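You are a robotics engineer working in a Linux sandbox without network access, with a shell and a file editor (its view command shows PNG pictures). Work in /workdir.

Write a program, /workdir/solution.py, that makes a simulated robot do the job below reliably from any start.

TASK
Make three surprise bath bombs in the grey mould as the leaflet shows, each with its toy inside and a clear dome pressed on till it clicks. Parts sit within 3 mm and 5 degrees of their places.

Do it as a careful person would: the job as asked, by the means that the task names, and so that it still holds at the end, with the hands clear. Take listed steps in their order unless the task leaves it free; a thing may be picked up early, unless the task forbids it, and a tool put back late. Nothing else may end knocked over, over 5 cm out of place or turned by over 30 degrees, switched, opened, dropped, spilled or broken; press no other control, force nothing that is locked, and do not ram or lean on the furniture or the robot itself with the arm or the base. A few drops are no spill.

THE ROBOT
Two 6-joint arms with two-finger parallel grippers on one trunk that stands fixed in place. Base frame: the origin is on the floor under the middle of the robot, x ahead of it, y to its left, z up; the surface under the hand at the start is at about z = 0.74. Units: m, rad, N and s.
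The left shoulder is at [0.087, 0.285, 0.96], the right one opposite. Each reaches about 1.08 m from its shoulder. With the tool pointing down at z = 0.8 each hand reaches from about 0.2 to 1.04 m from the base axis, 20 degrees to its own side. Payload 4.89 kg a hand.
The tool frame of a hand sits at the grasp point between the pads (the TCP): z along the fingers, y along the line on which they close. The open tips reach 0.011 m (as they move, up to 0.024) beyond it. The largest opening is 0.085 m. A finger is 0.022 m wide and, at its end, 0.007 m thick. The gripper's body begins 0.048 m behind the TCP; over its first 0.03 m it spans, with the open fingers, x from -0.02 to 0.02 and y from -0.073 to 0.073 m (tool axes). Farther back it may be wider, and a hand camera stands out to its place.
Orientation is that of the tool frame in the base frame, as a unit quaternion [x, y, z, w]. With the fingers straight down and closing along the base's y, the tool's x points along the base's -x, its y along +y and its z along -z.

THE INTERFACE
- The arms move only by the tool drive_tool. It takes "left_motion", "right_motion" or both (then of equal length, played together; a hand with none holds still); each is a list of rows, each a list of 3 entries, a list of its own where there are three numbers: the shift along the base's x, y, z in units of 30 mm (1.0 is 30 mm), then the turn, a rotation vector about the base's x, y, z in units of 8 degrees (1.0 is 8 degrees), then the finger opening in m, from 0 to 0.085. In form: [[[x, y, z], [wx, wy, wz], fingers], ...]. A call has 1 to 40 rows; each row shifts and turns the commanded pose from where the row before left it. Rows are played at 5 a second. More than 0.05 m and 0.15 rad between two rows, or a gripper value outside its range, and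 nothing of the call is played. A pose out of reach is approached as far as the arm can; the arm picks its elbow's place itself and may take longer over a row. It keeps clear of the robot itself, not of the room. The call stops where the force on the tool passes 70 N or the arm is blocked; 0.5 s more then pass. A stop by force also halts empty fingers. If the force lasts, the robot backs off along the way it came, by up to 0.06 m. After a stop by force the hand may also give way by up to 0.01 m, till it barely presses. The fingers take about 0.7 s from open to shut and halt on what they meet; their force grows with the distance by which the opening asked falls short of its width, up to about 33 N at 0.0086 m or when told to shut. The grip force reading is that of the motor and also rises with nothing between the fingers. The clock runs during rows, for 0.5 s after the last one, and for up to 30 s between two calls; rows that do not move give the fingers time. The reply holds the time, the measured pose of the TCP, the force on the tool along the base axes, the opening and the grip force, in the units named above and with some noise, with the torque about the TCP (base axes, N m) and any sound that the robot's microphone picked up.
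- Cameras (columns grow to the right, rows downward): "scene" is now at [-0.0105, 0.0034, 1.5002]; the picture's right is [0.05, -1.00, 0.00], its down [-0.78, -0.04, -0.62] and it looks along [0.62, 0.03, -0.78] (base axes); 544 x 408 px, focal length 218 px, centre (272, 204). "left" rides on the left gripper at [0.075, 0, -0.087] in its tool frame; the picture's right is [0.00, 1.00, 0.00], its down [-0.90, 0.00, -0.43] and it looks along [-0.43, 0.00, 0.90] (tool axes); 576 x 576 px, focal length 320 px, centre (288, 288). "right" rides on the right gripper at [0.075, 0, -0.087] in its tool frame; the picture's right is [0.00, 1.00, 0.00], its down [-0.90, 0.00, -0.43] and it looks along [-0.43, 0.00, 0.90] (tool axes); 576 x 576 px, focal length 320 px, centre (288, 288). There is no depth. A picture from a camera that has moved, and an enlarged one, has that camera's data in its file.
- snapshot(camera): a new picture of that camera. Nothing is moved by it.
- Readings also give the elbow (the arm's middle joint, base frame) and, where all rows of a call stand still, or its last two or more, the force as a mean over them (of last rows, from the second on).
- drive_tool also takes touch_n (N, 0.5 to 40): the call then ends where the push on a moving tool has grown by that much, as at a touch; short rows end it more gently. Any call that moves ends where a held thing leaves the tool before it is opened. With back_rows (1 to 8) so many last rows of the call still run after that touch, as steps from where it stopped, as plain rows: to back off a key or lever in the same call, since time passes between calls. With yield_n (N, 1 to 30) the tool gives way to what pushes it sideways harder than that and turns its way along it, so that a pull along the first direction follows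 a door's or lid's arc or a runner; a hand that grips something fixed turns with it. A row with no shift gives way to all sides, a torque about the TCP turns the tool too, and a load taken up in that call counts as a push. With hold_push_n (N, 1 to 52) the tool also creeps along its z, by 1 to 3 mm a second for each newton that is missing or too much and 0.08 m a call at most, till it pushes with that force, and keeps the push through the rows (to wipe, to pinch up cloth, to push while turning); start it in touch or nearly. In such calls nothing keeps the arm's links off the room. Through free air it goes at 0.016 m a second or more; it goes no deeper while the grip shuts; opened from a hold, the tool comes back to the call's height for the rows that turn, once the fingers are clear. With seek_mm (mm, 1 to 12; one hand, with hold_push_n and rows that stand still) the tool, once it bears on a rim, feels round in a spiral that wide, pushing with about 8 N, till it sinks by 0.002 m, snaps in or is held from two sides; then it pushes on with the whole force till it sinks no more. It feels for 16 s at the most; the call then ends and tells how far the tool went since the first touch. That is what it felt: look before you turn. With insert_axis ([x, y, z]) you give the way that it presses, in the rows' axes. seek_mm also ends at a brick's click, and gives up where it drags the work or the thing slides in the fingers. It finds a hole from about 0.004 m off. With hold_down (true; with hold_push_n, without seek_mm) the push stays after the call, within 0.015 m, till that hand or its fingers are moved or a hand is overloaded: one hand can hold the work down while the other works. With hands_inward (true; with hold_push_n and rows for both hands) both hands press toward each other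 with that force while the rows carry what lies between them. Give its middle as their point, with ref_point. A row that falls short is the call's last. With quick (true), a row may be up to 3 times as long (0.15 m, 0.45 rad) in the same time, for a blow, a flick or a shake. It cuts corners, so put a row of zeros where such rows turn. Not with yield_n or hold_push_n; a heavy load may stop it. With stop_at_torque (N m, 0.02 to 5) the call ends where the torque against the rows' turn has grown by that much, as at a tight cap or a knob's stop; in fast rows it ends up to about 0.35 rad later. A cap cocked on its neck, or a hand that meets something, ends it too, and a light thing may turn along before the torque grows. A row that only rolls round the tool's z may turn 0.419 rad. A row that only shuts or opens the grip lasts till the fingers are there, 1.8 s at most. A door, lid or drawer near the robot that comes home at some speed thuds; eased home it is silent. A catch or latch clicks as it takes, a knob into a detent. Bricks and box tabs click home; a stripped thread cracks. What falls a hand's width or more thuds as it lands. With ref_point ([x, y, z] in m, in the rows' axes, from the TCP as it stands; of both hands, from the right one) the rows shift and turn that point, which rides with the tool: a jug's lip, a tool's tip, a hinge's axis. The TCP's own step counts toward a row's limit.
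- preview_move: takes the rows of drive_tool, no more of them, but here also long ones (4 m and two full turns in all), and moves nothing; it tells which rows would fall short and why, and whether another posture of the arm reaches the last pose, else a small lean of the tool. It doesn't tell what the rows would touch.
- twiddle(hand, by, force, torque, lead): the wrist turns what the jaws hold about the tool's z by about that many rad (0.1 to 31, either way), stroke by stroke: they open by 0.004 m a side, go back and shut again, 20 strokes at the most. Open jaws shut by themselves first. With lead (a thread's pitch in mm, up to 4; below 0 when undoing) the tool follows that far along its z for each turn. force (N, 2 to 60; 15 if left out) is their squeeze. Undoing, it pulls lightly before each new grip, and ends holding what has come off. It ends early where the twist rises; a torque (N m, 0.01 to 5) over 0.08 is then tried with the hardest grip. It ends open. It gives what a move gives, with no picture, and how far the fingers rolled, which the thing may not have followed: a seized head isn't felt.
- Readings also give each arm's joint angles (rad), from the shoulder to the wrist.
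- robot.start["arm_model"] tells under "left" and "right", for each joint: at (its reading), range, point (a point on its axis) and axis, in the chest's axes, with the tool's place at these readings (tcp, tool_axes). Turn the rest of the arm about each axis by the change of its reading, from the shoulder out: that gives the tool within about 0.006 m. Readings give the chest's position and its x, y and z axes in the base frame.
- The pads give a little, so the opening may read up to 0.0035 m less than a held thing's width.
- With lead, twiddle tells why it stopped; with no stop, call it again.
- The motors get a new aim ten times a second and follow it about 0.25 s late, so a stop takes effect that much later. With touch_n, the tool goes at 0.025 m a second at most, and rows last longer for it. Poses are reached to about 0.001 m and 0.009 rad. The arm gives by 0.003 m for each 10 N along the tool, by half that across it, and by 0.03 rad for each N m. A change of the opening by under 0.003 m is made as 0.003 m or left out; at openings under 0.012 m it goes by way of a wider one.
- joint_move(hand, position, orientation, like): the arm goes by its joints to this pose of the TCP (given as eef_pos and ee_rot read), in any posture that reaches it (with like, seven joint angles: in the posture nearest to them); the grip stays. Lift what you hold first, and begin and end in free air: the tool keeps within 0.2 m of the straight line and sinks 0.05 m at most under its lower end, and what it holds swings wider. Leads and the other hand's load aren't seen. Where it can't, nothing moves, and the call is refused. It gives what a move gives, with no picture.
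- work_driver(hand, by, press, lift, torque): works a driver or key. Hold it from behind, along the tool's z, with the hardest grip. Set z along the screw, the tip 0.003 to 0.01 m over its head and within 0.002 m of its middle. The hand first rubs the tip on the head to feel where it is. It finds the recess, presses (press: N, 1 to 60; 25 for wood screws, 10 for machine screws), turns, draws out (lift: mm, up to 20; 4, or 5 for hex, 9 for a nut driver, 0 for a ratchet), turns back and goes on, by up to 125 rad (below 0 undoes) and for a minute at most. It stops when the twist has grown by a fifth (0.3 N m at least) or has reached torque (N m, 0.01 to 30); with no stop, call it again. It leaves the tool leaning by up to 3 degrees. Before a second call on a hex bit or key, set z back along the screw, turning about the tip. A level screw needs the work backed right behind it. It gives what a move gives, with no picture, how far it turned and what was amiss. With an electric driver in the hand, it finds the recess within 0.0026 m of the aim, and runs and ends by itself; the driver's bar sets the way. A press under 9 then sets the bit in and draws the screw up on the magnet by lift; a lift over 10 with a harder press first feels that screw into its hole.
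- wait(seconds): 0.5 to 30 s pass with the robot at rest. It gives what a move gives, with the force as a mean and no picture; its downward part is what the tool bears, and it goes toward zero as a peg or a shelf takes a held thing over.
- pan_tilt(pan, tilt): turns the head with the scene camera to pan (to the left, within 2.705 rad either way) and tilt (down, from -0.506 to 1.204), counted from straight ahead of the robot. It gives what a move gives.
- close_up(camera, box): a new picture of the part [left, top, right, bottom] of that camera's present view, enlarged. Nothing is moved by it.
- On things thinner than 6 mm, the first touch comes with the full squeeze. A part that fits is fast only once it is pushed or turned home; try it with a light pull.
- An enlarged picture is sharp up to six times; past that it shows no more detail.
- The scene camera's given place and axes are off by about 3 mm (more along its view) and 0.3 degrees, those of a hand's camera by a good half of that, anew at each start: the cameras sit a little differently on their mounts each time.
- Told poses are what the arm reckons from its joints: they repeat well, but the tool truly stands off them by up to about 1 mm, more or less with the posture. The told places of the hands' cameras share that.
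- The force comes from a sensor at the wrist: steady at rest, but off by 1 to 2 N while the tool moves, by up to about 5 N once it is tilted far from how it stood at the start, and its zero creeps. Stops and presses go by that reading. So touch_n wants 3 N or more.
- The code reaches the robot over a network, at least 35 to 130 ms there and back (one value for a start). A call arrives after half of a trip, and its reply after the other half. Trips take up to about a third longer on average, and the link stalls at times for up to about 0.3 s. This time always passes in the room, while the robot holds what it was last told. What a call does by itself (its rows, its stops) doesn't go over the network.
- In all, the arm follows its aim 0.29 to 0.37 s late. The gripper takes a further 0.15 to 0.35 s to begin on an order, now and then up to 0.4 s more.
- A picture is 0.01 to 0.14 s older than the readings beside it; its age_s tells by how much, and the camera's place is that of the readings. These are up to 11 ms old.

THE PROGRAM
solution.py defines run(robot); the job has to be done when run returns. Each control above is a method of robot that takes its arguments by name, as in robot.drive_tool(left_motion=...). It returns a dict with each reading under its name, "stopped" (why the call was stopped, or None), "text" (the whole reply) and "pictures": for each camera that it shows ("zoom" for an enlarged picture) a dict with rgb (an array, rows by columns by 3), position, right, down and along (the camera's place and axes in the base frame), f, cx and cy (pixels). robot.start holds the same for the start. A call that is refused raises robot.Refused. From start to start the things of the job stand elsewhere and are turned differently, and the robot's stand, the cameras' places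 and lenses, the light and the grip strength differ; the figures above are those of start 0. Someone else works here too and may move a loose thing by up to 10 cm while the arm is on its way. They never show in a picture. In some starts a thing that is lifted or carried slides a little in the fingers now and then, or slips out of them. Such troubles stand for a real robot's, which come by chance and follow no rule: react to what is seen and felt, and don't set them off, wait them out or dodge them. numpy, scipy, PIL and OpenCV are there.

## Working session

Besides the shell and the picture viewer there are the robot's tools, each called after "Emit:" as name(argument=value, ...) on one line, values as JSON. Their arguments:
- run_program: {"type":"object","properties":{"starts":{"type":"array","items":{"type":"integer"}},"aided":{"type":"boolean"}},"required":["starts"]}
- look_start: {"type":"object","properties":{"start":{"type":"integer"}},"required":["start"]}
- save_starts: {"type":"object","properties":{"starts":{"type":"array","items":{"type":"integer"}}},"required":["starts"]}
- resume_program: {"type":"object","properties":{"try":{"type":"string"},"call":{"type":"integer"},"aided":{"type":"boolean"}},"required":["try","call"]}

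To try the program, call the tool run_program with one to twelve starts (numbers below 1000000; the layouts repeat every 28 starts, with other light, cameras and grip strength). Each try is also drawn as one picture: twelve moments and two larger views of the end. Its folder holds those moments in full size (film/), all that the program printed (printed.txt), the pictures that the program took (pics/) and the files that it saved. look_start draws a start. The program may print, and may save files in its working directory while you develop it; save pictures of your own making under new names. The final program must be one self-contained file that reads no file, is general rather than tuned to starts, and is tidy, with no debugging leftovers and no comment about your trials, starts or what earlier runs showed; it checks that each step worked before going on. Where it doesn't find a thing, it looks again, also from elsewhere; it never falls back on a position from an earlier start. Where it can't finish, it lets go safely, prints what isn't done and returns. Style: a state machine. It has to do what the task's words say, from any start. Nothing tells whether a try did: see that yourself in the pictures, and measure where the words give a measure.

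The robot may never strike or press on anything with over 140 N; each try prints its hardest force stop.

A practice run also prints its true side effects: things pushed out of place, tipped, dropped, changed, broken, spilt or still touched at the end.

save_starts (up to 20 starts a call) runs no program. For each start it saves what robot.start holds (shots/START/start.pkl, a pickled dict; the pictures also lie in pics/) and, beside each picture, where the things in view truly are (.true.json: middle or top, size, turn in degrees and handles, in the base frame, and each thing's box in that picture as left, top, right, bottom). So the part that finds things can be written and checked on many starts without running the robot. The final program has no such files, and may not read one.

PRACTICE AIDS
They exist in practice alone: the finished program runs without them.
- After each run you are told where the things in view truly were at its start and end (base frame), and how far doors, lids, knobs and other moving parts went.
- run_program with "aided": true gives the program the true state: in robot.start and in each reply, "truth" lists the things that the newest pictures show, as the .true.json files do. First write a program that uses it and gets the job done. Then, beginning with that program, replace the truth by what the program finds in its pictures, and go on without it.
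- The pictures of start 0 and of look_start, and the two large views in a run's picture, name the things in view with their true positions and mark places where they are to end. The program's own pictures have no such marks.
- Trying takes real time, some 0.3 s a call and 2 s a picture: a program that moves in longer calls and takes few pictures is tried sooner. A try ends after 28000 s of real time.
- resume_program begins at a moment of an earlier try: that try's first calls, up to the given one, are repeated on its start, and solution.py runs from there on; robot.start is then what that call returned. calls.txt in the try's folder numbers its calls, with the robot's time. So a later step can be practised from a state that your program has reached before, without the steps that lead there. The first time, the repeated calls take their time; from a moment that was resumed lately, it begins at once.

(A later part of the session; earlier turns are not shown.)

```bash
cd /workdir; cat src/4_job.py
```

```text
# ---------------------------------------------------------------- the job

Step = namedtuple("Step", "hand part cup below")
Seating = namedtuple("Seating", "level lead force jam follows")

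# For each kind of part: its foot's level over the table when seated, the last way that is felt
# slowly, the force that ends it, how far short of the seat a touch means that it has caught, and
# how much its seat goes by the shell below rather than by the cup.
SEATING = {LOWER: Seating(7.5, 8, 4, 3.5, 0), UPPER: Seating(31.5, 7, 5, 2.2, 1), DOME: Seating(12.7, 8, 6, 2.4, 0),
           **{shape: Seating(19.5, 11, 3, 3.0, 0.5) for shape in TOYS.values()}}
CLEAR = TABLE + 73
NUDGES = np.concatenate([np.zeros((3, 3)), circle(1.0, count=6)[0], circle(2.2, count=10)[0]])
TRIES = 10


class Job:
    """The state machine: each state is a method that returns the next one."""

    def __init__(self, robot):
        self.left, self.right = Hand(robot, "left", 1), Hand(robot, "right", -1)
        self.scene, self.steps, self.step, self.hand, self.grip = None, [], None, None, None
        self.failures, self.pressed, self.barred, self.missed = Counter(), set(), [], []
        self.shaken = False     # something has fallen by the mould, and may have moved what is in it

    @property
    def part(self):
        return self.step.part

    def run(self):
        state = self.survey
        while state:
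            try:
                state = state()
            except (Trouble, self.left.robot.Refused) as trouble:
                print(f"{self.part.name if self.step else 'survey'}: {trouble}")
                self.failures[self.step] += 1
                state = self.recover if self.step and self.failures[self.step] < 2 * TRIES else self.finish

    # ---- moves and looks that the states share

    def travel(self, hand, goal):
        """Goes to a pose by a way that keeps the hand and its load over everything on the table."""
        cloud, behind, step = hand.cloud(), self.scene.behind, 20.0 if hand.held else 35.0
        room = min(8, *(behind(pose(cloud)).min() for pose in (hand.pose, goal))) - 2
        stops = [hand.pose]
        for pose in [hand.pose] * 2 + hand.way(hand.pose, goal, 0.9 * step):
            lift = max(0, CLEAR - pose(cloud)[:, 2].min())
            while lift < 150 and behind(pose(cloud) + Z * lift).min() < room:
                lift += 10
            stops.append(pose.moved(Z * lift))
        stops += [stops[-1], goal]
        hand.follow([pose for a, b in zip(stops, stops[1:]) for pose in hand.way(a, b, step)])

    def park(self, hand):
        rest = Pose((400, hand.side * 480, 1030), pointing_down(0))
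        if norm(hand.pose.p - rest.p) > 20:
            self.travel(hand, rest)

    def choose_hand(self):
        """Takes the step's own hand, unless the part has got to the other's side, and parks the idle one."""
        hand, idle = (self.left, self.right)[::self.step.hand.side]
        if self.part.pose and idle.side * (self.part.centre[1] - self.scene.mould.centre[1]) > 170:
            hand, idle = idle, hand
        self.park(idle)
        self.hand = hand

    def let_go(self, opening):
        hand = self.hand
        self.part.pose, hand.held = hand.pose @ hand.held.pose, None
        hand.fingers(opening)
        hand.shift(-APPROACH * hand.pose.axis, 15)

    def screens(self, *left_out):
        """The things that may hide others from a camera."""
        things = [self.scene.mould] + [part for part in self.scene.seated if part.shape is not DOME]
        return [thing for thing in things if thing not in left_out]

    def search(self):
        """Looks over the table from one place after another till the part turns up."""
        hand, scene = self.hand, self.scene
        hand.fingers(hand.OPEN)
        self.shaken |= bool(scene.mould.distance(np.r_[hand.pose.p[:2], TABLE]) < 60)
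        x, y = np.clip(hand.pose.p[0], scene.back - 200, scene.back - 60), hand.pose.p[1]
        places = [(x, y)] + [(scene.back - back, hand.side * out) for back in (70, 170) for out in (300, 450, 100, -120)]
        for x, y in places:
            self.travel(hand, hand.viewpoint(np.array([x, y, TABLE]), 0, 10, 330))
            view = hand.snapshot()
            scene.refresh([view], barred=self.barred)
            scene.refresh([view], [part for part in scene.parts if part is not self.part], self.barred, strict=False)
            if self.part.pose:
                return
        self.barred.clear()
        self.failures[self.step] += 2
        raise Trouble("not found")

    def follow_mould(self, view, in_the_way=()):
        """Measures the mould anew; returns whether it is still about where it was."""
        mould = self.scene.mould
        screens = self.screens(mould) + list(in_the_way)
        starts = (mould.pose, slide_level(MOULD, mould.pose, view, 12, screens))
        fits = [refine(MOULD, start, [view], (3, 3, 0.01, 0.01, 0.01, 2), (4, 2.5, 2, 2), screens) for start in starts]
        pose, support = max(fits, key=lambda fit: fit.support)
        if support > 0.6:
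            self.scene.place_mould(pose)
        return support > 0.6

    def search_mould(self):
        hand, scene = self.hand, self.scene
        x, y, _ = scene.mould.centre
        for yaw, aside in ((0, 0), (60, -80), (-60, 80)):
            self.travel(hand, hand.viewpoint(np.array([x, y + aside, TABLE]), yaw, -5, 380))
            view = hand.snapshot()
            chart = Chart([view], TABLE + MOULD.TOP)
            pose = find_mould(chart, chart.CELLS[..., 0] < scene.back)
            if pose:
                scene.place_mould(pose)
                if self.follow_mould(view):
                    return
        raise Trouble("the mould is not to be seen")

    def seat(self):
        """The pose in which the part belongs."""
        place = MOULD.CUPS[self.step.cup] + Z * SEATING[self.part.shape].level
        return self.scene.mould.pose @ Pose(place, turn(Z, TOY_HEADING))

    def off_seat(self, pose):
        return pose(self.part.shape.centre) - self.seat()(self.part.shape.centre)

    def sits(self, pose):
        """Whether the part is down in its seat; a toy may stand anywhere on its shell's floor."""
        off = self.off_seat(pose)
        return abs(off[2]) < 3 and pose.tilt < 4 and norm(off[:2]) < (8 if self.part.colour in TOYS else 2.8)

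    def accept(self, pose):
        """Notes a part that sits and gives the next state; a toy may still have to be set right."""
        part, seat, off = self.part, self.seat(), self.off_seat(pose) * (1, 1, 0)
        part.pose = Pose(seat.p + off, turn(Z, pose.yaw))
        if part.colour in TOYS:
            leeway = 1 + self.failures[self.step] / TRIES
            if norm(off) > 1.3 * leeway or abs(wrap(pose.yaw - seat.yaw)) > 1.7 * leeway:
                return self.adjust
        self.scene.seated[part] = self.scene.mould.pose.inverse() @ part.pose
        return self.next_step

    # ---- states

    def survey(self):
        hands, views = (self.left, self.right), []
        for x, out in ((590, 290), (650, 200), (520, 360)):
            for hand in hands:
                hand.go(Pose((x, hand.side * out, 1090), pointing_down(0)))
                views.append(hand.snapshot())
            chart = Chart(views, TABLE + 9)
            boards = [pose for pose in (find_board(chart, views, hand.side) for hand in hands) if pose]
            if len(boards) == 2:
                back = find_leaflet_foot(Chart(views, TABLE), max(pose.p[0] for pose in boards) + BOARD.HALF[0])
                mould = find_mould(chart, chart.CELLS[..., 0] < back)
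                if mould:
                    self.scene = Scene([Thing("board", BOARD, pose=pose) for pose in boards],
                                       Thing("mould", MOULD, pose=mould), back)
                    self.list_steps()
                    self.scene.refresh(views)
                    return self.calibrate
        raise Trouble("the boards and the mould are not to be seen")

    def list_steps(self):
        lowers = [Thing(f"{row[0]} lower shell", LOWER, row[0]) for row in RECIPE]
        toys = [Thing(row[1], TOYS[row[1]], row[1]) for row in RECIPE]
        uppers = [Thing(f"{row[2]} upper shell", UPPER, row[2]) for row in RECIPE]
        domes = [Thing(f"dome for the {row[0]} cup", DOME) for row in RECIPE]
        layers = (lowers, toys, uppers, domes)
        self.scene.parts = lowers + uppers + domes + toys
        self.steps = [Step(hand, layers[level][cup], cup, tuple(layer[cup] for layer in layers[:level]))
                      for level, hand in enumerate((self.left, self.right) * 2) for cup in range(3)]

    def calibrate(self):
        """Finds each camera's true place from the pads, then looks at its side of the table again."""
        scene = self.scene
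        for hand, board in zip((self.right, self.left), scene.boards[::-1]):
            offsets = []
            for opening, yaw in ((70, 0), (50, 0), (66, 40), (54, -40), (60, 80)):
                hand.fingers(opening)
                self.travel(hand, hand.viewpoint(board.centre, yaw, 36, 190))
                picture = hand.robot.snapshot(camera=hand.name)["pictures"][hand.name]
                offset, support = camera_error(View(picture, hand.pose, None), hand.width)
                if support > 0.85:
                    offsets.append(offset)
                if len(offsets) == 2:
                    break
            hand.camera_offset = np.mean(offsets, 0) if offsets else np.zeros(3)
            hand.fingers(hand.OPEN)
            self.travel(hand, hand.viewpoint(board.centre - Y * hand.side * 60, 0, 6, 360))
            view = hand.snapshot()
            board.pose = refine(BOARD, board.pose, [view], (5, 5, 0.01, 0.01, 0.01, 3), (6, 4, 2, 2)).pose
            scene.place_mould(refine(MOULD, scene.mould.pose, [view], (5, 5, 0.01, 0.01, 0.01, 3), (7, 4, 2, 2)).pose)
            scene.refresh([view])
            if hand is self.right:
                self.park(hand)
        return self.next_step

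    def next_step(self):
        seated = self.scene.seated
        for step in self.steps:
            done = step.part in (self.pressed if step.part.shape is DOME else seated)
            if not done and self.failures[step] < TRIES and all(part in seated for part in step.below):
                if step != self.step:
                    self.barred, self.missed = [], []
                self.step = step
                self.choose_hand()
                return self.press if step.part in seated else self.locate
        return self.finish

    def locate(self):
        """Measures the part in close-ups from two sides."""
        searched = not self.part.pose
        if searched:
            self.search()
            self.choose_hand()
        hand, part, scene = self.hand, self.part, self.scene
        hand.fingers(hand.OPEN)
        near, views = part.centre, []
        in_mould = scene.mould.distance(near) < 25
        for yaw in sorted((-40, 40), key=lambda a: abs(a - sum(hand.wrist(hand.pose)))):
            self.travel(hand, hand.viewpoint(near, yaw, 22 if in_mould and part.colour in TOYS else 36, TABLE + 192 - near[2]))
            views.append(hand.close_up((near, part.shape.radius * 1.25 + (24 if searched else 14))))
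        measure = measure_toy if part.colour in TOYS else measure_round
        pose, support = measure(part, near, views, self.screens())
        is_faint = part.shape is DOME and pose.tilt > 45
        if support < (0.5 if is_faint else 0.66) or not scene.bears(part, pose):
            part.pose = None
            if searched:
                self.barred.append(near)
                self.failures[self.step] -= 0.5
                raise Trouble("what was seen is not the part")
            return self.locate
        if self.sits(pose) and part.shape is not DOME and not part.laden and not (self.shaken and part.shape is UPPER):
            return self.accept(pose)
        if pose.tilt < 3:
            pose = pose.turned(swing(pose.axis, Z), pose(part.shape.centre))
        part.pose = scene.rest(part.shape, pose, unit(sum(unit(near - view.eye) for view in views)))
        if part.shape in (LOWER, UPPER) and pose.tilt < 3 and support > 0.85 and not in_mould:
            hand.camera_offset = hand.camera_offset + Z * 0.8 * (pose.p[2] - part.pose.p[2])
            part.pose = Pose((*pose.p[:2], part.pose.p[2]), pose.R)
        for shell in [other for other in scene.seated if other.shape is LOWER and part.colour in TOYS]:
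            if pose.tilt > 30 and norm(part.centre - shell.pose(Z * 19)) < 8:
                shell.laden, part.pose = True, None
                del scene.seated[shell]
                raise Trouble(f"it lies in the {shell.name}")
        return self.review if self.shaken and not in_mould else self.approach

    def review(self):
        """Has the topmost part in each cup measured again."""
        seated, self.shaken = self.scene.seated, False
        covered = [part for step in self.steps if step.part in seated for part in step.below]
        for part in [part for part in seated if part not in covered and part.shape is not DOME]:
            del seated[part]
        return self.next_step

    def approach(self):
        """Chooses a grip, goes to stand over the part and looks whether all is still as it was."""
        hand, part, scene = self.hand, self.part, self.scene
        for _ in range(3):
            grips = (grip for _, grip in plan_grips(scene, hand, part, self.seat(), self.missed))
            self.grip = grip = next((g for g in grips if hand.can_reach(part.pose @ g.hold.pose.inverse())), None)
            if not grip:
                raise Trouble("out of reach")
            tool = part.pose @ grip.hold.pose.inverse()
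            cost = room_cost(scene, hand, tool, grip.hold, grip.opening, part)
            if cost > 45:
                raise Trouble("no room for the hand")
            self.travel(hand, tool.moved(-APPROACH * tool.axis))
            view, zoom = hand.snapshot(), hand.close_up((part.centre, part.shape.radius + 12))
            pose, support = find_again(part, zoom, self.screens())
            if support < 0.38 or norm(pose.p - part.pose.p) > 3:
                part.pose = None
                scene.refresh([view])
                raise Trouble("it has been moved")
            part.pose = pose
            scene.refresh([view], [part])
            if room_cost(scene, hand, tool, grip.hold, grip.opening, part) < cost + 4:
                break
        return self.grasp

    def take(self, hold, opening):
        """Comes down round the part and shuts the fingers on it."""
        hand, part = self.hand, self.part
        tool = part.pose @ hold.pose.inverse()
        hand.fingers(opening)
        hand.go(tool.moved(-45 * tool.axis))
        if hand.feel(tool, 5, 4)["stopped"] and norm(hand.pose.p - tool.p) > 2.5:
            raise Trouble("a finger met something")
        hand.fingers(hold.squeeze)
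        if hand.width < hold.squeeze + 1.3 or abs(hand.width - hold.width) > (6 if self.grip.put_down else 2.6):
            raise Trouble("the grip missed")
        in_hand = hand.pose.inverse() @ part.pose
        hand.held = hold._replace(pose=hold.pose.moved((in_hand.p - hold.pose.p) * (1, 0, 1)))

    def grasp(self):
        self.missed.append(self.grip.hold)
        self.take(self.grip.hold, self.grip.opening)
        self.missed.pop()
        self.part.pose = None
        self.hand.shift(Z * 25, 6)
        return self.put_down if self.grip.put_down or self.shaken else self.aim

    def put_down(self):
        """Sets the held part down on a free place, from where it is taken afresh."""
        hand, hold = self.hand, self.hand.held
        rest, opening = self.grip.put_down or Pose(), round(hold.width) + 12
        options = plan_put_down(self.scene, hand, self.part, hold, opening, rest)
        tool = next((tool for cost, tool in options if cost < 45 and hand.can_reach(tool)), None)
        if not tool:
            raise Trouble("no place to set it down")
        if self.part.laden:     # it is tipped only low over the place, so that the toy stays near
            self.travel(hand, tool.turned(swing(tool.axis, -Z), tool(hold.pose(hold.shape.centre))).moved(Z * 18))
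            hand.go(tool.moved(Z * 12))
        else:
            self.travel(hand, tool.moved(Z * 30))
        if not hand.feel(tool.moved(Z * 5), 4, 4)["stopped"]:
            hand.feel(tool.moved(-Z * 2), 3, 0.7)
        self.let_go(opening)
        self.part.laden &= rest.tilt < 90
        self.failures[self.step] += 0.5
        return self.next_step

    def aim(self):
        """Carries the part to its cup and measures both, the one in the hand and what lies below."""
        hand, part, scene, below = self.hand, self.part, self.scene, self.step.below
        for looked_round in (False, True):
            spin, opening, tool = plan_seating(scene, hand, part, self.seat(), below)
            hover = tool.moved(-30 * unit(tool.R[:, 0] * (1, 1, 0)))
            self.travel(hand, hover.moved(Z * (CLEAR - hover(hand.cloud())[:, 2].min())))
            load = Thing(part.name, part.shape, pose=hand.pose @ hand.held.pose)
            in_the_way = [load] if part.shape is not DOME else []
            if self.follow_mould(hand.snapshot(), in_the_way):
                break
            if looked_round:
                raise Trouble("the mould cannot be made out")
            self.search_mould()
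        seat = self.seat()
        view = hand.close_up((load.centre, part.shape.radius + 9), (seat(Z * 8), 30))
        self.measure_load(view)
        aside = np.zeros(3)
        for base in below[-1:] if part.shape is DOME else below[::-1]:
            screens = self.screens(base) + in_the_way
            pose, support = find_again(base, view, screens)
            if support < 0.4 or colour_share(base, pose, [view], screens) < 0.3:
                del scene.seated[base]
                raise Trouble(f"the {base.name} is not in its place")
            trust = np.clip((support - 0.5) * 2.5, 0, 0.8)
            aside = (trust * pose.p + (1 - trust) * base.pose.p - seat.p) * (1, 1, 0)
        tool = seat @ Pose(R=turn(Z, spin)) @ hand.held.pose.inverse()
        return lambda: self.set_in(tool, aside, opening)

    def measure_load(self, view):
        """Corrects where the part sits between the pads."""
        hand, shape = self.hand, self.part.shape
        expected, best = hand.pose @ hand.held.pose, Fit(None, 0.0)
        fine = (1.8, 1.8) if shape is DOME else (1, 0.6, 0.6)      # a dome gives in the grip
        for sink, tip in product((0, 5, 10), (0, 20, -20)):
            start = expected.turned(turn(hand.pose.R[:, 1], tip), hand.pose(Z * 15)).moved(sink * hand.pose.axis)
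            start = slide_onto(shape, start, [view], 6)
            fit = refine(shape, start, [view], (4, 2, 4, 4, 12, 5), (2.5, 1.8, *fine), frame=hand.pose.R)
            if fit.support > best.support + 0.02:
                best = fit
            if best.support > 0.85:
                break
        if best.support < 0.55:
            raise Trouble("it cannot be made out in the hand")
        if abs((best.pose.p - expected.p) @ hand.pose.axis) < 2.2 and angle_between(best.pose.axis, expected.axis) < 6:
            best = refine(shape, best.pose, [view], (2, 1, 0.25, 1, 1.5, 2), fine, frame=hand.pose.R, anchor=expected)
        hand.held = hand.held._replace(pose=hand.pose.inverse() @ best.pose)
        if angle_between(best.pose.axis, expected.axis) > 25:
            raise Trouble("it has tipped in the hand")

    def set_in(self, tool, aside, opening):
        """Lowers the part into its seat by feel; where it catches, a little twisted or to one side.

        The shell below lies so much aside of the cup's middle. The part comes down in line with that
        shell, lest it be brushed and tipped, and ends as far aside as its kind of seat asks.
        """
        hand, part = self.hand, self.part
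        seating, beyond, shorts = SEATING[part.shape], 1.5, []
        if part.colour in TOYS:
            lip = self.step.below[0].pose.p[2] + LOWER.height
            tips = tool(gripper(round(hand.width)).cloud)[:, 2].min()
            tool, beyond = tool.moved(Z * max(0, lip + 1 - tips)), 0
        hand.go(Pose((*(tool.p + aside)[:2], hand.pose.p[2]), tool.R), 20)
        hand.clicked = False
        for count, nudge in enumerate(NUDGES):
            twist = ((12.5 * count + 15) % 30 - 15) * (part.colour not in TOYS)
            tried = tool.turned(turn(Z, twist), self.seat().p).moved(nudge)
            entry, goal = tried.moved(aside), tried.moved(aside * seating.follows)
            if not hand.feel(entry.moved(Z * seating.lead), 6, 4)["stopped"]:
                way = [goal.moved(Z * height) for height in np.arange(seating.lead, -beyond - 0.35, -0.7)]
                hand.drive(way[:1] + way, touch_n=seating.force)
            shorts.append(hand.pose.p[2] - goal.p[2])
            if shorts[-1] < np.clip(np.median(shorts) - 1.8, seating.jam, seating.jam + 1.5):
                self.let_go(opening)
                return self.check
            hand.go(Pose((*hand.pose.p[:2], max(hand.pose.p[2] + 3, goal.p[2] + seating.lead)), goal.R))
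        raise Trouble("it does not go in")

    def check(self):
        """Looks whether the part sits as it should; one that does not is set right or taken again."""
        hand, part = self.hand, self.part
        centre, is_toy = self.seat()(part.shape.centre), part.colour in TOYS
        hand.fingers(hand.OPEN)
        self.travel(hand, hand.viewpoint(centre, sum(hand.wrist(hand.pose)), 10 if is_toy else 30, TABLE + 195 - centre[2]))
        if not self.follow_mould(hand.snapshot(), [part] * (part.shape is not DOME)):
            self.search_mould()
            raise Trouble("the mould has been moved")
        seat, best = self.seat(), Fit(None, -1.0)
        centre = seat(part.shape.centre)
        view = hand.close_up((centre, part.shape.radius + 14))
        for yaw in (0, 12, -12) if is_toy else (0,):
            start = slide_level(part.shape, seat.turned(turn(Z, yaw), centre), view, 7, self.screens())
            fit = refine(part.shape, start, [view], (2, 2, 1.5 if part.shape is DOME else 0.3, 4, 4, 8),
                         screens=self.screens())
            best = max(best, fit, key=lambda fit: fit.support)
            if best.support > 0.85:
                break
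        if part.shape is DOME and best.support < 0.75:
            return self.accept(seat)        # it was felt to go down, and the press will tell
        if best.support < 0.6 or not self.sits(best.pose):
            raise Trouble("it does not sit right")
        return self.accept(best.pose)

    def adjust(self):
        """Takes a toy in its shell by the head and sets it in the middle, facing the right way."""
        hand, seat = self.hand, self.seat()
        self.failures[self.step] += 0.5
        if self.failures[self.step] > TRIES:
            raise Trouble("it will not stay in the middle")
        hold = min(head_holds(self.part.shape), key=lambda hold: sum(
            posture_cost(hand, pose @ hold.pose.inverse()) for pose in (self.part.pose, seat)))
        self.grip = Grip(hold, 32, None)
        self.travel(hand, (self.part.pose @ hold.pose.inverse()).moved(Z * APPROACH))
        self.take(hold, 32)
        tool = seat @ hand.held.pose.inverse()
        hand.shift(Z * 2.5, 1.5)
        hand.go(tool.moved(Z * 2.5), 1.5)
        hand.feel(tool, 3, 0.7)
        self.let_go(26)
        return self.check

    def press(self):
        """Pushes on the dome's top with shut fingers till it clicks."""
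        hand, part = self.hand, self.part
        hand.fingers(0)
        top = Pose(part.pose.p + Z * (DOME.height + tip_reach(0)), pointing_down(sum(hand.wrist(hand.pose))))
        self.travel(hand, top.moved(Z * 16))
        for force in (24, 32, 40):
            hand.go(top.moved(Z * 4))
            hand.feel(top.moved(-Z * 18), force, 0.8)
            hand.drive([top.moved(Z * 16)])
            if hand.clicked:
                self.pressed.add(part)
                return self.next_step
        del self.scene.seated[part]
        raise Trouble("no click")

    def recover(self):
        """Gets the hand free and empty again after a trouble."""
        hand = self.hand
        if hand.held:
            return self.put_down
        if hand.asked < hand.width - 1:
            hand.fingers(min(hand.OPEN, round(hand.width) + 12))
        if hand.pose(hand.cloud())[:, 2].min() < CLEAR - 10:
            for way in (-hand.pose.axis, Z, unit(X + Z)):
                if not hand.drive(hand.way(hand.pose, hand.pose.moved(APPROACH * way), 15))["stopped"]:
                    break
        return self.next_step

    def finish(self):
        for hand in (self.left, self.right):
            try:
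                if hand.held:
                    hand.feel(hand.pose.moved(-Z * 150), 4, 4)
                    self.let_go(hand.OPEN)
                if self.scene:
                    self.park(hand)
            except (Trouble, hand.robot.Refused) as trouble:
                print(f"{hand.name} hand: {trouble}")
        seated = self.scene.seated if self.scene else {}
        missing = [step.part.name for step in self.steps
                   if step.part not in (self.pressed if step.part.shape is DOME else seated)]
        if self.steps and not missing:
            print("All three bath bombs are made.")
        else:
            print("Not done:", ", ".join(missing) or "everything")


def run(robot):
    Job(robot).run()
```

```bash
cd /workdir; grep -n "^def \|^class " src/1_shapes.py src/2_vision.py; sed -n '/^def refine/,/^def measure_toy/p' src/2_vision.py
```

```text
src/1_shapes.py:23:def norm(v):
src/1_shapes.py:27:def unit(v):
src/1_shapes.py:32:def turn(axis, angle):
src/1_shapes.py:36:def turn_vector(R):
src/1_shapes.py:40:def angle_between(a, b):
src/1_shapes.py:44:def swing(a, b):
src/1_shapes.py:49:def across(direction):
src/1_shapes.py:55:def bearing(direction):
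src/1_shapes.py:59:def wrap(angle):
src/1_shapes.py:63:def circle(radius, centre=(0, 0, 0), count=48):
src/1_shapes.py:70:def segment(a, b, count):
src/1_shapes.py:75:def rectangle(half_x, half_y, z, count):
src/1_shapes.py:80:def joined(pairs):
src/1_shapes.py:84:def along_loop(corners, step):
src/1_shapes.py:94:def box_distance(points, low, high):
src/1_shapes.py:99:class Pose:
src/1_shapes.py:140:class Round:
src/1_shapes.py:182:class Toy:
src/1_shapes.py:248:class Mould:
src/1_shapes.py:268:class Board:
src/1_shapes.py:279:class Gripper:
src/1_shapes.py:328:def tip_reach(opening):
src/1_shapes.py:334:def gripper(opening):
src/1_shapes.py:338:def shaded(shape, points, eye):
src/1_shapes.py:344:def soften(patch):
src/1_shapes.py:370:class Thing:
src/2_vision.py:18:def sample(image, pixels):
src/2_vision.py:24:def likeness(rgb, colour, leeway=0):
src/2_vision.py:33:class View:
src/2_vision.py:116:def triangulate(views, points, guess):
src/2_vision.py:126:def slide_onto(shape, pose, views, reach, screens=()):
src/2_vision.py:137:def refine(shape, pose, views, slack, reaches=(2.5, 1.5, 1.0, 0.6, 0.6), screens=(), frame=np.eye(3),
src/2_vision.py:176:def slide_level(shape, pose, view, reach, screens=()):
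src/2_vision.py:183:def find_again(thing, view, screens):
src/2_vision.py:191:def colour_share(thing, pose, views, screens=()):
src/2_vision.py:203:def measure_round(thing, near, views, screens=()):
src/2_vision.py:223:def toy_patches(thing, view, near, leeway):
src/2_vision.py:241:def toy_guesses(thing, near, views, leeway):
src/2_vision.py:264:def measure_toy(thing, near, views, screens=()):
src/2_vision.py:279:def white_balance(view):
src/2_vision.py:286:def camera_error(view, opening):
src/2_vision.py:296:class Chart:
src/2_vision.py:367:def find_board(chart, views, side):
src/2_vision.py:373:def find_mould(chart, allowed):
src/2_vision.py:381:def find_leaflet_foot(chart, beyond):
def refine(shape, pose, views, slack, reaches=(2.5, 1.5, 1.0, 0.6, 0.6), screens=(), frame=np.eye(3),
           anchor=None):
    """Fits a shape to the edges in the views.

    slack holds how far it may lie from the anchor pose along and about the frame's axes. The
    fit's support is the share of the outline that lies on an edge; glare counts for part of one.
    """
    anchor, count = anchor or pose, 6 + 3 * len(views)
    spread = np.r_[slack, np.full(count - 6, 0.4 if len(views) > 1 else 1e-3)]
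    drift, support = np.zeros((len(views), 3)), 0.0
    for reach in reaches:
        centre, found = pose(shape.centre), []
        for i, view in enumerate(views):
            points, normals = view.outline(shape, pose.moved(drift[i]), screens)
            if len(points) < 15:
                continue
            row = np.zeros((len(points), count))
            row[:, :3], row[:, 6 + 3 * i:9 + 3 * i] = normals @ frame, normals
            row[:, 3:6] = np.radians(np.cross(points - centre, normals)) @ frame
            found.append((row, *view.edges(points, normals, reach), view.dazzled(points, normals)))
        if not found:
            return Fit(pose, 0.0)
        rows, offsets, sureness, dazzled = joined(found)
        sureness *= ~dazzled
        off_anchor = np.r_[(centre - anchor(shape.centre)) @ frame, turn_vector(pose.R @ anchor.R.T) @ frame,
                           drift.ravel()]
        pixel = np.mean([norm(centre - view.eye) / view.f for view in views])
        change = np.zeros(count)
        for scale in np.maximum(reach * np.array([0.6, 0.35, 0.25]), 0.4 * pixel):
            weight = sureness / (1 + ((offsets - rows @ change) / scale) ** 2) * 600 * len(views) / len(rows)
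            change = np.linalg.solve(rows.T * weight @ rows + np.diag(spread ** -2.0),
                                     rows.T * weight @ offsets - off_anchor / spread ** 2)
        pose = pose.turned(turn(frame @ change[3:6], norm(change[3:6])), centre).moved(frame @ change[:3])
        drift += change[6:].reshape(-1, 3)
        on_edge = np.abs(offsets - rows @ change) < max(reach / 2, 0.8 * pixel)
        support = float(np.mean(sureness * on_edge + 0.55 * dazzled))
    return Fit(pose, support)


def slide_level(shape, pose, view, reach, screens=()):
    """Shifts a pose at its own height till the shape's outline lies on the edges in a view."""
    centre = pose(shape.centre)
    sight = slide_onto(shape, pose, [view], reach, screens)(shape.centre) - view.eye
    return pose.moved(view.eye + sight * (centre[2] - view.eye[2]) / sight[2] - centre)


def find_again(thing, view, screens):
    """Fits a thing that should not have moved to a new view."""
    starts = (thing.pose, slide_level(thing.shape, thing.pose, view, 3, screens))
    rise = 0.1 if angle_between(view.eye - thing.centre, Z) < 58 else 1.5      # a flat view tells the height
    fits = [refine(thing.shape, start, [view], (2, 2, rise, 0.1, 0.1, 0.1), screens=screens) for start in starts]
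    return fits[fits[1].support > fits[0].support + 0.03]


def colour_share(thing, pose, views, screens=()):
    """How much of what lies just inside the thing's outline has its colour; glare counts half."""
    shares, centre = [], pose(thing.shape.centre)
    for view in views:
        points, _ = view.outline(thing.shape, pose, screens)
        points = centre + 0.75 * (points - centre)
        if len(points):
            glare = sample(view.raw, view.project(points)).max(-1) > GLARE
            shares += list(np.maximum(likeness(view.colours(points), thing.colour, 0.06), glare / 2)[view.shows(points)])
    return float(np.mean(shares)) if shares else 0.0


def measure_round(thing, near, views, screens=()):
    """The pose of a shell or dome near a point; one that fits badly upright is tried tipped over."""
    shape, upright = thing.shape, Pose(near - thing.shape.centre)
    best = Fit(upright, 0.0)
    tips = [(tip, yaw) for tip, step in ((0, 360), (25, 60), (180, 360), (90, 30), (140, 60))
            for yaw in range(0, 360, step)]
    for tip, yaw in tips:
        start = upright.turned(turn(turn(Z, yaw) @ X, tip), near)
        start = slide_onto(shape, start, views, 26 if tip else 14, screens)
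        for reaches in ((1.5, 1.5, 1, 0.6, 0.6), (4, 3, 2, 1.5, 1, 0.6, 0.6)):
            fit = refine(shape, start, views, (4, 4, 4, 15, 15, 15), reaches, screens)
            if fit.support > best.support + 0.01:
                best = fit
        if best.support > 0.8:
            break
    if thing.colour and colour_share(thing, best.pose, views, screens) < 0.3:
        return Fit(upright, 0.0)
    return best


def toy_patches(thing, view, near, leeway):
    """The toy's colour patch in a view at each roll: its middle, the axes and the patches."""
    middle = near
    for size in (1.7, 1.2, 1.2):
        way = unit(middle - view.eye)
        frame = np.transpose([*across(way), way])
        points = middle + size * PATCH @ frame.T
        weights = likeness(view.colours(points), thing.colour, leeway) * view.shows(points)
        labels, count = ndimage.label(ndimage.binary_dilation(weights.reshape(41, 41) > 0.5))
        if not count:
            return None
        weights *= labels.ravel() == 1 + np.argmax(ndimage.sum(weights, labels.ravel(), np.arange(count) + 1))
        middle = weights @ points / weights.sum()
    frames = np.array([frame @ turn(Z, roll) for roll in range(0, 360, 10)])
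    patches = likeness(view.colours(middle + PATCH @ frames.transpose(0, 2, 1)), thing.colour, leeway)
    return middle, frames, np.array([soften(patch) for patch in patches])


def toy_guesses(thing, near, views, leeway):
    """The likeliest poses of a toy, by comparing its colour patch in the views with its portraits."""
    for _ in range(2):
        seen = [toy_patches(thing, view, near, leeway) for view in views]
        if any(s is None for s in seen):
            return
        near = triangulate(views, [s[0] for s in seen], near)
    frames, middles, portraits = thing.shape.portraits
    turns = (seen[0][1][None] @ frames.transpose(0, 2, 1)[:, None]).reshape(-1, 3, 3)
    mismatch, chosen, tried = 0, [], []
    for _, axes, patches in seen:
        table = (portraits ** 2).sum(1)[:, None] + (patches ** 2).sum(1) - 2 * portraits @ patches.T
        way = (axes[0][:, 2] @ turns @ frames[:, :, 2].T).argmax(1)
        roll = (np.einsum("nij,nj->ni", turns, frames[way, :, 0]) @ axes[:, :, 0].T).argmax(1)
        mismatch = mismatch + table[way, roll]
        chosen.append(way)
    for i in np.argsort(mismatch)[:300]:
        if all(np.trace(turns[i].T @ R) < 2.7 for R in tried) and len(tried) < 5:
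            tried.append(turns[i])
            origins = [s[0] - turns[i] @ middles[way[i]] for s, way in zip(seen, chosen)]
            yield Pose(triangulate(views, origins, np.mean(origins, 0)), turns[i])


def measure_toy(thing, near, views, screens=()):
```

```bash
cd /workdir; sed -n 95,182p src/1_shapes.py; sed -n 279,383p src/1_shapes.py; cat dev/plan.py dev/one.py dev/t_flip.py; cat dev/wrap.py
```

```text
    d = np.maximum(np.subtract(low, points), np.subtract(points, high))
    return norm(np.maximum(d, 0)) + np.minimum(d.max(-1), 0)


class Pose:
    """Position and rotation of a frame; calling it maps points out of that frame."""

    def __init__(self, p=(0, 0, 0), R=np.eye(3)):
        self.p, self.R = np.array(p, float), R

    def __call__(self, points):
        return np.asarray(points, float) @ self.R.T + self.p

    def __matmul__(self, other):
        return Pose(self(other.p), self.R @ other.R)

    def local(self, points):
        return (np.asarray(points, float) - self.p) @ self.R

    def inverse(self):
        return Pose(-self.p @ self.R, self.R.T)

    def moved(self, shift):
        return Pose(self.p + shift, self.R)

    def turned(self, R, pivot):
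        return Pose(pivot + R @ (self.p - pivot), R @ self.R)

    @property
    def axis(self):
        return self.R[:, 2]

    @property
    def tilt(self):
        return angle_between(self.axis, Z)

    @property
    def yaw(self):
        return bearing(swing(self.axis, Z) @ self.R[:, 0])


# ---------------------------------------------------------------- shapes
# A shape has its origin at the middle of its foot. outline(eye) gives the points and
# tangents of the edges seen from there, distance(points) how far points lie outside it.

class Round:
    """A body of revolution, given by its section as (radius, height) corners."""

    def __init__(self, section, creases=(), rim=None):
        self.section, self.creases, self.rim = np.array(section, float), creases, rim
        self.radius, self.height = self.section.max(0)
        self.centre = Z * self.height / 2
        self.skin = np.concatenate([circle(r, Z * z, 96)[0] for r, z in section if r > 0])
        self.cloud = self.skin[::4]

    @cached_property
    def _field(self):
        solid = np.zeros((800, 800), np.uint8)
        for side in (1, -1):
            corners = np.round((self.section * (side, 1) + (80, 50)) * 5).astype(np.int32)
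            cv2.fillPoly(solid, [corners], 1)
        return (ndimage.distance_transform_edt(1 - solid) - ndimage.distance_transform_edt(solid)) / 5

    def distance(self, points):
        at = np.stack([points[..., 2] + 50, norm(points[..., :2]) + 80]) * 5
        row, column = np.clip(at + 0.5, 0, 799).astype(int)
        return self._field[row, column]

    def outline(self, eye):
        sight = unit(self.centre - eye)
        rays = self.skin - eye
        flat = rays @ np.transpose(across(sight)) / (rays @ sight)[:, None]
        hull = cv2.convexHull(np.float32(flat * 1000), returnPoints=False)[:, 0]
        points, tangents = along_loop(self.skin[hull], 2.0)
        edges = [(points, unit(tangents))]
        for r, z in self.creases:
            points, tangents = circle(r, Z * z)
            seen = ~shaded(self, points, eye)
            edges.append((points[seen], tangents[seen]))
        if self.rim:
            r, thickness = self.rim
            points, tangents = circle(r, Z * thickness, 60)
            out = unit(np.cross(tangents, points - eye)) * thickness
            edges += [(points + out, tangents), (points - out, tangents)]
        return joined(edges)


class Toy:
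class Gripper:
    """The hand at one opening, in the tool frame."""

    centre = np.zeros(3)

    def __init__(self, opening):
        a, t = opening / 2, tip_reach(opening)
        fingers = [(-11, 11, [(a, t), (a + 7, t), (a + 7, t - 38), (a, t - 38)]),
                   (-9, 9, [(a + 7, t - 6), (a + 14.5, t - 6), (a + 14.5, t - 45), (a + 7, t - 45)]),
                   (-19, 19, [(a, t - 39), (a + 16, t - 38), (min(a + 34, 73), t - 52),
                              (73, -80), (73, -97), (6, -97)])]
        self.prisms = [(x0, x1, np.multiply(section, (side, 1))) for x0, x1, section in fingers for side in (1, -1)]
        self.prisms += [(x0, x1, [(-y, z0), (y, z0), (y, z1), (-y, z1)]) for x0, x1, y, z0, z1 in (
            (-16, 16, 35, -56, -108),       # palm
            (38, 102, 15, -88, -130),       # camera
            (-55, -27, 18, -90, -130),      # connector
            (-38, 38, 38, -104, -230))]     # body and wrist
        self.opening, self.tip = opening, t

    @property
    def in_view(self):
        """The corners of each piece that the hand's own camera sees."""
        return [np.array([(x, *corner) for x in (x0, x1) for corner in section])
                for x0, x1, section in self.prisms[:7]]

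    @cached_property
    def cloud(self):
        points = []
        for i, (x0, x1, section) in enumerate(self.prisms):
            step = 7 if i < 4 else 16
            loop = np.concatenate([section, along_loop(section, step)[0], [np.mean(section, 0)]])
            points += [np.insert(loop, 0, x, 1) for x in np.linspace(x0, x1, 2 + int((x1 - x0) / step))]
        return np.concatenate(points)

    def outline(self, eye):
        """The edges of the two pads that stand out best; their corners are rounded."""
        edges, t, r = [], self.tip, 4.75
        a = np.linspace(0.1, 1.5, 8)
        for side in (1, -1):
            y = side * (self.opening / 2 + 0.3)
            near = np.array([11 - r + r * np.cos(np.pi / 6), y, t - r / 2])
            edges += [segment((-11, y, t - r), (-11, y, t - 26), 16),
                      segment((r - 11, y, t), (11 - r, y, t), 12),
                      segment(near + Y * side * 0.5, near + Y * side * 6.5, 10),
                      (np.stack([r - 11 - r * np.cos(a), y + 0 * a, t - r + r * np.sin(a)], 1),
                       np.stack([np.sin(a), 0 * a, np.cos(a)], 1))]
        return joined(edges)


def tip_reach(opening):
    """How far the fingertips stand beyond the tool point."""
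    return 11 + (np.sqrt(57.15 ** 2 - (opening / 2 - 4.9) ** 2) - 43) * 0.94


@lru_cache(maxsize=None)
def gripper(opening):
    return Gripper(opening)


def shaded(shape, points, eye):
    """Which points the shape hides from the eye, all in the shape's frame."""
    steps = np.geomspace(1, 110, 22)[:, None, None]
    return (shape.distance(points + steps * unit(eye - points)) < -0.35).any(0)


def soften(patch):
    side = int(len(PATCH) ** 0.5)
    return cv2.GaussianBlur(np.float32(patch).reshape(side, side), (0, 0), 0.7).ravel()


PATCH = np.array([(u, v, 0) for v, u in product(np.linspace(-16, 16, 41), repeat=2)])
BOWL = [(0, 0), (12, 0), (15.5, 2), (17.7, 4), (19.6, 6), (20.9, 8), (22.1, 10), (23, 12),
        (23.45, 14), (24, 16), (24, 24)]
LOWER = Round(BOWL + [(18.5, 24), (17.2, 27.5), (15, 27.5), (15, 12), (0, 12)],
              creases=[(24, 24), (14.9, 27.5), (14.9, 12)])
UPPER = Round([(r, 24 - z) for r, z in BOWL] + [(18.6, 0), (17, 4), (15, 4), (15, 12), (0, 12)],
              creases=[(24, 0), (18.6, 0)])
DOME = Round([(0, 0), (27.55, 0), (28.85, 1.3), (27.35, 2.6), (27.35, 29), (26.7, 35.1), (23.4, 42.2),
              (17.3, 47.7), (8.5, 50.2), (0, 51)], rim=(27.55, 1.3))
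DUCK = Toy(-1, [((0, 0, 6), (11, 8.5, 6), 0, True), ((5, 0, 15.5), (5.5, 5.5, 5.5), 0, True),
                ((-8.5, 0, 10.5), (4, 3.5, 2.5), 40, True), ((10.6, 0, 14.6), (3.4, 3, 1.35), 0, False),
                ((8.2, 3.8, 17.3), (1, 1, 1), 0, False)])
FISH = Toy(2, [((1, 0, 9), (9.5, 7.5, 8.5), 0, True), ((0, 0, 17.6), (5.5, 1.5, 3.9), 0, True),
               ((-10.5, 0, 12.55), (4.5, 1.5, 3), 40, True), ((-10.5, 0, 6.6), (4.5, 1.5, 3), -40, True),
               ((-1, 5.1, 1.5), (4, 4, 1.3), 0, True), ((7, 5, 11.5), (1.1, 1.1, 1.1), 0, False)])
FROG = Toy(-1, [((0, 0, 7), (10, 8.5, 7), 0, True), ((5, 0, 13), (7, 8, 5), 0, True),
                ((-3, 7, 4), (5.5, 2.5, 4), 0, True), ((8, 6, 1.5), (3, 2, 1.5), 0, True),
                ((6, 4.5, 18.3), (2.8, 2.8, 2.8), 0, False), ((7.9, 4.6, 18.4), (1.3, 1.3, 1.3), 0, False)])
MOULD, BOARD = Mould(), Board()


class Thing:
    """Something on the table, with the pose in which it was last seen."""

    def __init__(self, name, shape, colour=None, pose=None):
        self.name, self.shape, self.colour, self.pose = name, shape, colour, pose
        self.laden = False      # a toy has fallen into it and has to be tipped out

    @property
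    def centre(self):
        return self.pose(self.shape.centre)

    def distance(self, points):
        return self.shape.distance(self.pose.local(points))

# offline: load a state, set a part's pose from the log and list the grips
from lib import *
import lib
lib.Job._one=lib.Job.g=lib.Job.next_step
class U(pickle.Unpickler):
    def persistent_load(s, n): return None if n == "robot" else getattr(lib,n)
def load(path):
    job=U(open('/workdir/'+path,'rb')).load()[0]
    for h in (job.left,job.right): h.base[2]=960; h.gains=getattr(h,'gains',1)
    job.missed=[]
    for p in job.scene.parts: p.laden=getattr(p,'laden',False)
    job.scene.open_table=Scene(job.scene.boards,job.scene.mould,job.scene.back).open_table
    return job
def show(job,step):
    job.step=step; t0=time.time(); part=step.part
    G=list(islice(plan_grips(job.scene,step.hand,part,job.seat(),[]),3))
    for c,g in G[:3]:
        t=part.pose@g.hold.pose.inverse()
        print('  cost %.1f'%c,t.p.round(),'axis',t.axis,'roll %.0f spare %.0f'%(step.hand.wrist(t)[1],step.hand.spare_reach(t)),'w',g.hold.width,g.opening,'room %.1f'%room_cost(job.scene,step.hand,t,g.hold,g.opening,part),'down tilt %.0f'%g.put_down.tilt if g.put_down else '')
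    print('  %.1f s'%(time.time()-t0)); return G
def down(job,g):
    s=job.step; t0=time.time()
    if not g.put_down: return
    s.hand.pose=s.part.pose@g.hold.pose.inverse()
    for c,t in islice(plan_put_down(job.scene,s.hand,s.part,g.hold,g.opening,g.put_down),3): print('     down %.1f'%c,t.p.round(),t.axis,'roll %.0f'%s.hand.wrist(t)[1],'room %.1f'%room_cost(job.scene,s.hand,t,g.hold,g.opening,s.part))
    print('     %.1f s'%(time.time()-t0), 'back',job.scene.back)
if __name__=='__main__':
    job=load('runs/024_start6/state_225.pkl'); G=show(job,job.steps[5]); down(job,G[0][1])
    job=load('runs/028_start37/state_290.pkl'); G=show(job,job.steps[7]); down(job,G[0][1])
    job=load('runs/028_start40/state_345.pkl'); G=show(job,job.steps[8]); down(job,G[0][1])
    for k,z,t in ((8,771.5,180),(9,775,90),(9,798.5,180)):
        s=job.steps[k]; s.part.pose=Pose((660,s.hand.side*250-100,z),turn(X,t)); G=show(job,s); down(job,G[0][1])
_next = Job.next_step
def _one(self):
    if _ST.setdefault("seated", len(self.scene.seated)) < len(self.scene.seated): return None
    return _next(self)
Job.next_step = _one
_load0 = _load
def _load(path, spy):
    import glob
    here = np.array(spy.start["right_eef_pos"] + spy.start["left_eef_pos"]) * 1000
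    def dist(p):
        j = _load0(p, spy); return norm(np.r_[j.right.pose.p, j.left.pose.p] - here) + abs(_ST["t"] - spy.start["time_s"])
    return _load0(min(path.split("+"), key=dist), spy)
from plan import *
job=load('runs/056_start178/state_318.pkl'); s=job.steps[7]; job.step=s
for p,ax in (((599.5,384,766.8),(0,-.335,-.942)),((624.1,85.6,766.6),(0,.322,-.947)),((594.6,381,767),(0,-.45,-.893)),((505,230,766.8),(.335,0,-.942))):
    s.part.pose=Pose(p,swing(Z,np.array(ax))); print(p,s.part.pose.tilt)
    G=list(islice(plan_grips(job.scene,s.hand,s.part,job.seat(),[]),1)); c,g=G[0]; t=s.part.pose@g.hold.pose.inverse()
    print('  cost %.1f'%c,t.axis,'room %.1f'%room_cost(job.scene,s.hand,t,g.hold,g.opening,s.part),'down',g.put_down.tilt)
    s.hand.pose=t; c,t=next(plan_put_down(job.scene,s.hand,s.part,g.hold,g.opening,g.put_down)); print('     %.1f'%c,t.p,t.axis)


# ======== practice logging (never part of the final file)
import pickle, time, sys, os
np.set_printoptions(precision=1, suppress=True, linewidth=200)
_LOG = open("log.txt", "w"); _ST = dict(t=0, truth=[], n=0, state="", job=None, last=None, calls=0)
def _log(*a): print("%4.0f #%d" % (_ST["t"], _ST["calls"]), *a, file=_LOG, flush=True)
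_print = print
def print(*a, **k):
    if "file" not in k:
        _log("PRINT", *a)
        if str(a[0]).startswith("   "): return
        a = ("%.0f" % _ST["t"],) + a
    _print(*a, **k)
class _Spy:
    def __init__(s, r): s.r = r; s.start = r.start; s.Refused = r.Refused
    def __getattr__(s, n):
        def call(**k):
            out = getattr(s.r, n)(**k); _ST["t"] = out.get("time_s", _ST["t"]); _ST["calls"] += 1
            if out.get("truth") is not None: _ST["truth"] = out["truth"]; _track(out["truth"])
            if n == "drive_tool":
                h = "left" if "left_motion" in k else "right"; _ST["last"] = out
                snd = [l for l in out["text"].splitlines() if l.startswith("heard")]
                if out["stopped"] or snd or "touch_n" in k and _ST["state"] != "grasp":
                    _log("   drive", np.array(out[h + "_eef_pos"]) * 1000, "F", out[h + "_contact_force"], "w %.1f" % (out[h + "_width"] * 1000), (out["stopped"] or "")[:110], snd or "")
            return out
        return call
_CUPS = [{}, {}, {}]
def _track(T):
    M = [t for t in T if "cup mould" in t["name"]]
    if not M: return
    m = Pose(np.array(M[0]["centre"]) * 1000, turn(Z, M[0]["yaw"]))
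    for cup, rec in zip(MOULD.CUPS, _CUPS):
        now = {}
        for t in T:
            kind = {"lower": "L", "upper": "U", "tiny ": "T", "mould": "D"}.get(t["name"][:5])
            d = m.local(np.array(t["centre"]) * 1000) - cup
            if kind and norm(d[:2]) < 14 and t["centre"][2] < 0.792: now[kind] = (norm(d[:2]), round(t["centre"][2] * 1000), t.get("tilt"), wrap(t["yaw"] - M[0]["yaw"]), t["name"][9:])
        rec.update(now)
        if "T" in now and "L" in rec: rec["ref"] = rec["L"][3]
def _verdict(spy):
    if spy.snapshot(camera="scene").get("truth") is None: return
    out = []
    for rec, row in zip(_CUPS, RECIPE):
        bad = [(k, rec.get(k)) for k, z in zip("LTUD", (761, 770, 783, 777)) if k not in rec or rec[k][0] > 2.6 or abs(rec[k][1] - z) > 0 or rec[k][2] > 1]
        if "T" in rec and "ref" in rec: out.append("%s %.1fmm %+.0f%+.0f" % (rec["T"][4], rec["T"][0], wrap(rec["T"][3] + 30), wrap(rec["L"][3] - rec["ref"])))
        if bad: out.append("BAD %s" % bad)
    print("VERDICT", " | ".join(out))
def _true(shape, pose):
    key = {LOWER: "lower", UPPER: "upper", DOME: "mould dome", DUCK: "duck", FISH: "fish", FROG: "frog", MOULD: "cup mould"}.get(shape)
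    T = [t for t in _ST["truth"] if key and key in t["name"]]
    if not T: return ""
    c = pose(Z * 10.5 if isinstance(shape, Toy) else Z * 8.75 if shape is MOULD else shape.centre); t = min(T, key=lambda t: norm(np.array(t["centre"]) * 1000 - c))
    return "err %s true t%s y%s" % (c - np.array(t["centre"]) * 1000, t.get("tilt"), t.get("yaw"))
def _save(tag, views, shape, pose, screens=()):
    ims = []
    for v in views:
        im = np.uint8(v.raw * 255 * (0.6 + 0.4 * v.clear[..., None]))
        for p in v.project(v.outline(shape, pose, screens)[0]): cv2.circle(im, (int(p[0] * 16), int(p[1] * 16)), 18, (255, 0, 255), -1, cv2.LINE_AA, 4)
        ims.append(im)
    _ST["n"] += 1; cv2.imwrite("f%03d_%s.jpg" % (_ST["n"], tag), np.hstack(ims)[..., ::-1]); return "f%03d" % _ST["n"]
_depth = [0]
def _wrapfit(f, get):
    def g(*a, **k):
        _depth[0] += 1
        try: fit = f(*a, **k)
        finally: _depth[0] -= 1
        shape, views, screens = get(*a, **k)
        if not _depth[0] and not isinstance(shape, Gripper):
            _log("   fit", _save(_ST["state"], views, shape, fit.pose, screens), type(shape).__name__, fit.pose.p, "t%.1f y%.1f s%.2f" % (fit.pose.tilt, fit.pose.yaw, fit.support), _true(shape, fit.pose))
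        return fit
    return g
refine = _wrapfit(refine, lambda shape, pose, views, slack, reaches=0, screens=(), **k: (shape, views, screens))
measure_round = _wrapfit(measure_round, lambda thing, near, views, screens=(), **k: (thing.shape, views, screens))
measure_toy = _wrapfit(measure_toy, lambda thing, near, views, screens=(), **k: (thing.shape, views, screens))
def _state(name):
    f = getattr(Job, name)
    def g(self, *a, **k):
        _ST["state"] = name
        if name == "next_step": _dump(self)
        if name not in ("next_step",): _log(name.upper(), self.part.name if self.step else "", ("w %.1f" % self.hand.width) if self.step else "")
        if name == "grasp":
            t = self.part.pose @ self.grip.hold.pose.inverse()
            _log("   tool", t.p, "lean %.0f roll %.0f open %d width %.0f room %.1f" % (angle_between(t.axis, -Z), self.hand.wrist(t)[1], self.grip.opening, self.grip.hold.width, room_cost(self.scene, self.hand, t, self.grip.hold, self.grip.opening, self.part)), "turning" if self.grip.put_down else "")
        if name == "set_in": _log("   goal", a[0].p, "aside", a[1][:2], "lean %.1f" % angle_between(a[0].axis, -Z), "held", self.hand.held.pose.p, "planned", self.grip.hold.pose.p)
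        out = f(self, *a, **k)
        if name == "calibrate": _log("   offsets", self.left.camera_offset, self.right.camera_offset, "back", self.scene.back, [(p.name[:8], p.pose and p.pose.p.round()) for p in self.scene.parts])
        return out
    setattr(Job, name, g)
for _n in ("survey calibrate next_step review locate approach grasp put_down aim set_in check adjust press recover finish search search_mould").split():
    if hasattr(Job, _n): _state(_n)
_accept = Job.accept
def _acc(self, pose):
    c = self.seat().p
    _log("   off", self.off_seat(pose), "%.1f %.1f" % (wrap(pose.yaw - self.seat().yaw) * (self.part.colour in TOYS), pose.tilt), "cam", self.hand.camera_offset,
         [(t["name"][:5], round(t["centre"][2] * 1000), t.get("tilt")) for t in _ST["truth"] if norm(np.array(t["centre"][:2]) * 1000 - c[:2]) < 5])
    return _accept(self, pose)
Job.accept = _acc
_find = find_again
def find_again(thing, view, screens):
    _depth[0] += 1
    try: fit = _find(thing, view, screens)
    finally: _depth[0] -= 1
    _log("   fit", _save(_ST["state"], [view], thing.shape, fit.pose, screens), type(thing.shape).__name__, fit.pose.p, "t%.1f y%.1f s%.2f" % (fit.pose.tilt, fit.pose.yaw, fit.support), _true(thing.shape, fit.pose))
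    return fit
_RESUME = None; _EXP = None
_NAMED = "LOWER UPPER DOME DUCK FISH FROG MOULD BOARD".split()
class _P(pickle.Pickler):
    def persistent_id(s, o):
        if isinstance(o, _Spy): return "robot"
        if isinstance(o, type) and globals().get(o.__name__) is o and o.__module__ == Job.__module__: return o.__name__
        for n in _NAMED:
            if o is globals()[n]: return n
def _dump(job):
    for h in (job.left, job.right): h.lens.rgb = h.lens.raw = h.lens.clear = None
    keep, job.scene.open_table = job.scene.open_table, None
    with open("state_%d.pkl" % _ST["calls"], "wb") as f: _P(f).dump((job, _ST["calls"], _ST["t"]))
    job.scene.open_table = keep
def _load(path, spy):
    Job._one = Job.g = Job.next_step
    class U(pickle.Unpickler):
        def persistent_load(s, n): return spy if n == "robot" else globals()[n]
    job, _ST["calls"], _ST["t"] = U(open(path, "rb")).load()
    for h in (job.left, job.right): h.gains = getattr(h, 'gains', 1)
    job.missed = []; job.shaken = getattr(job, 'shaken', False)
    for p in job.scene.parts: p.laden = getattr(p, 'laden', False)
    job.scene.open_table = Scene(job.scene.boards, job.scene.mould, job.scene.back).open_table
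    return job
def run(robot):
    t0 = time.time(); spy = _Spy(robot)
    if _RESUME:
        job = _load(_RESUME, spy); job.survey = job.next_step
        if 'left_eef_pos' in spy.start: job.left.read(spy.start); job.right.read(spy.start)
    else: job = Job(spy)
    (_EXP or Job.run)(job); _verdict(spy)
```

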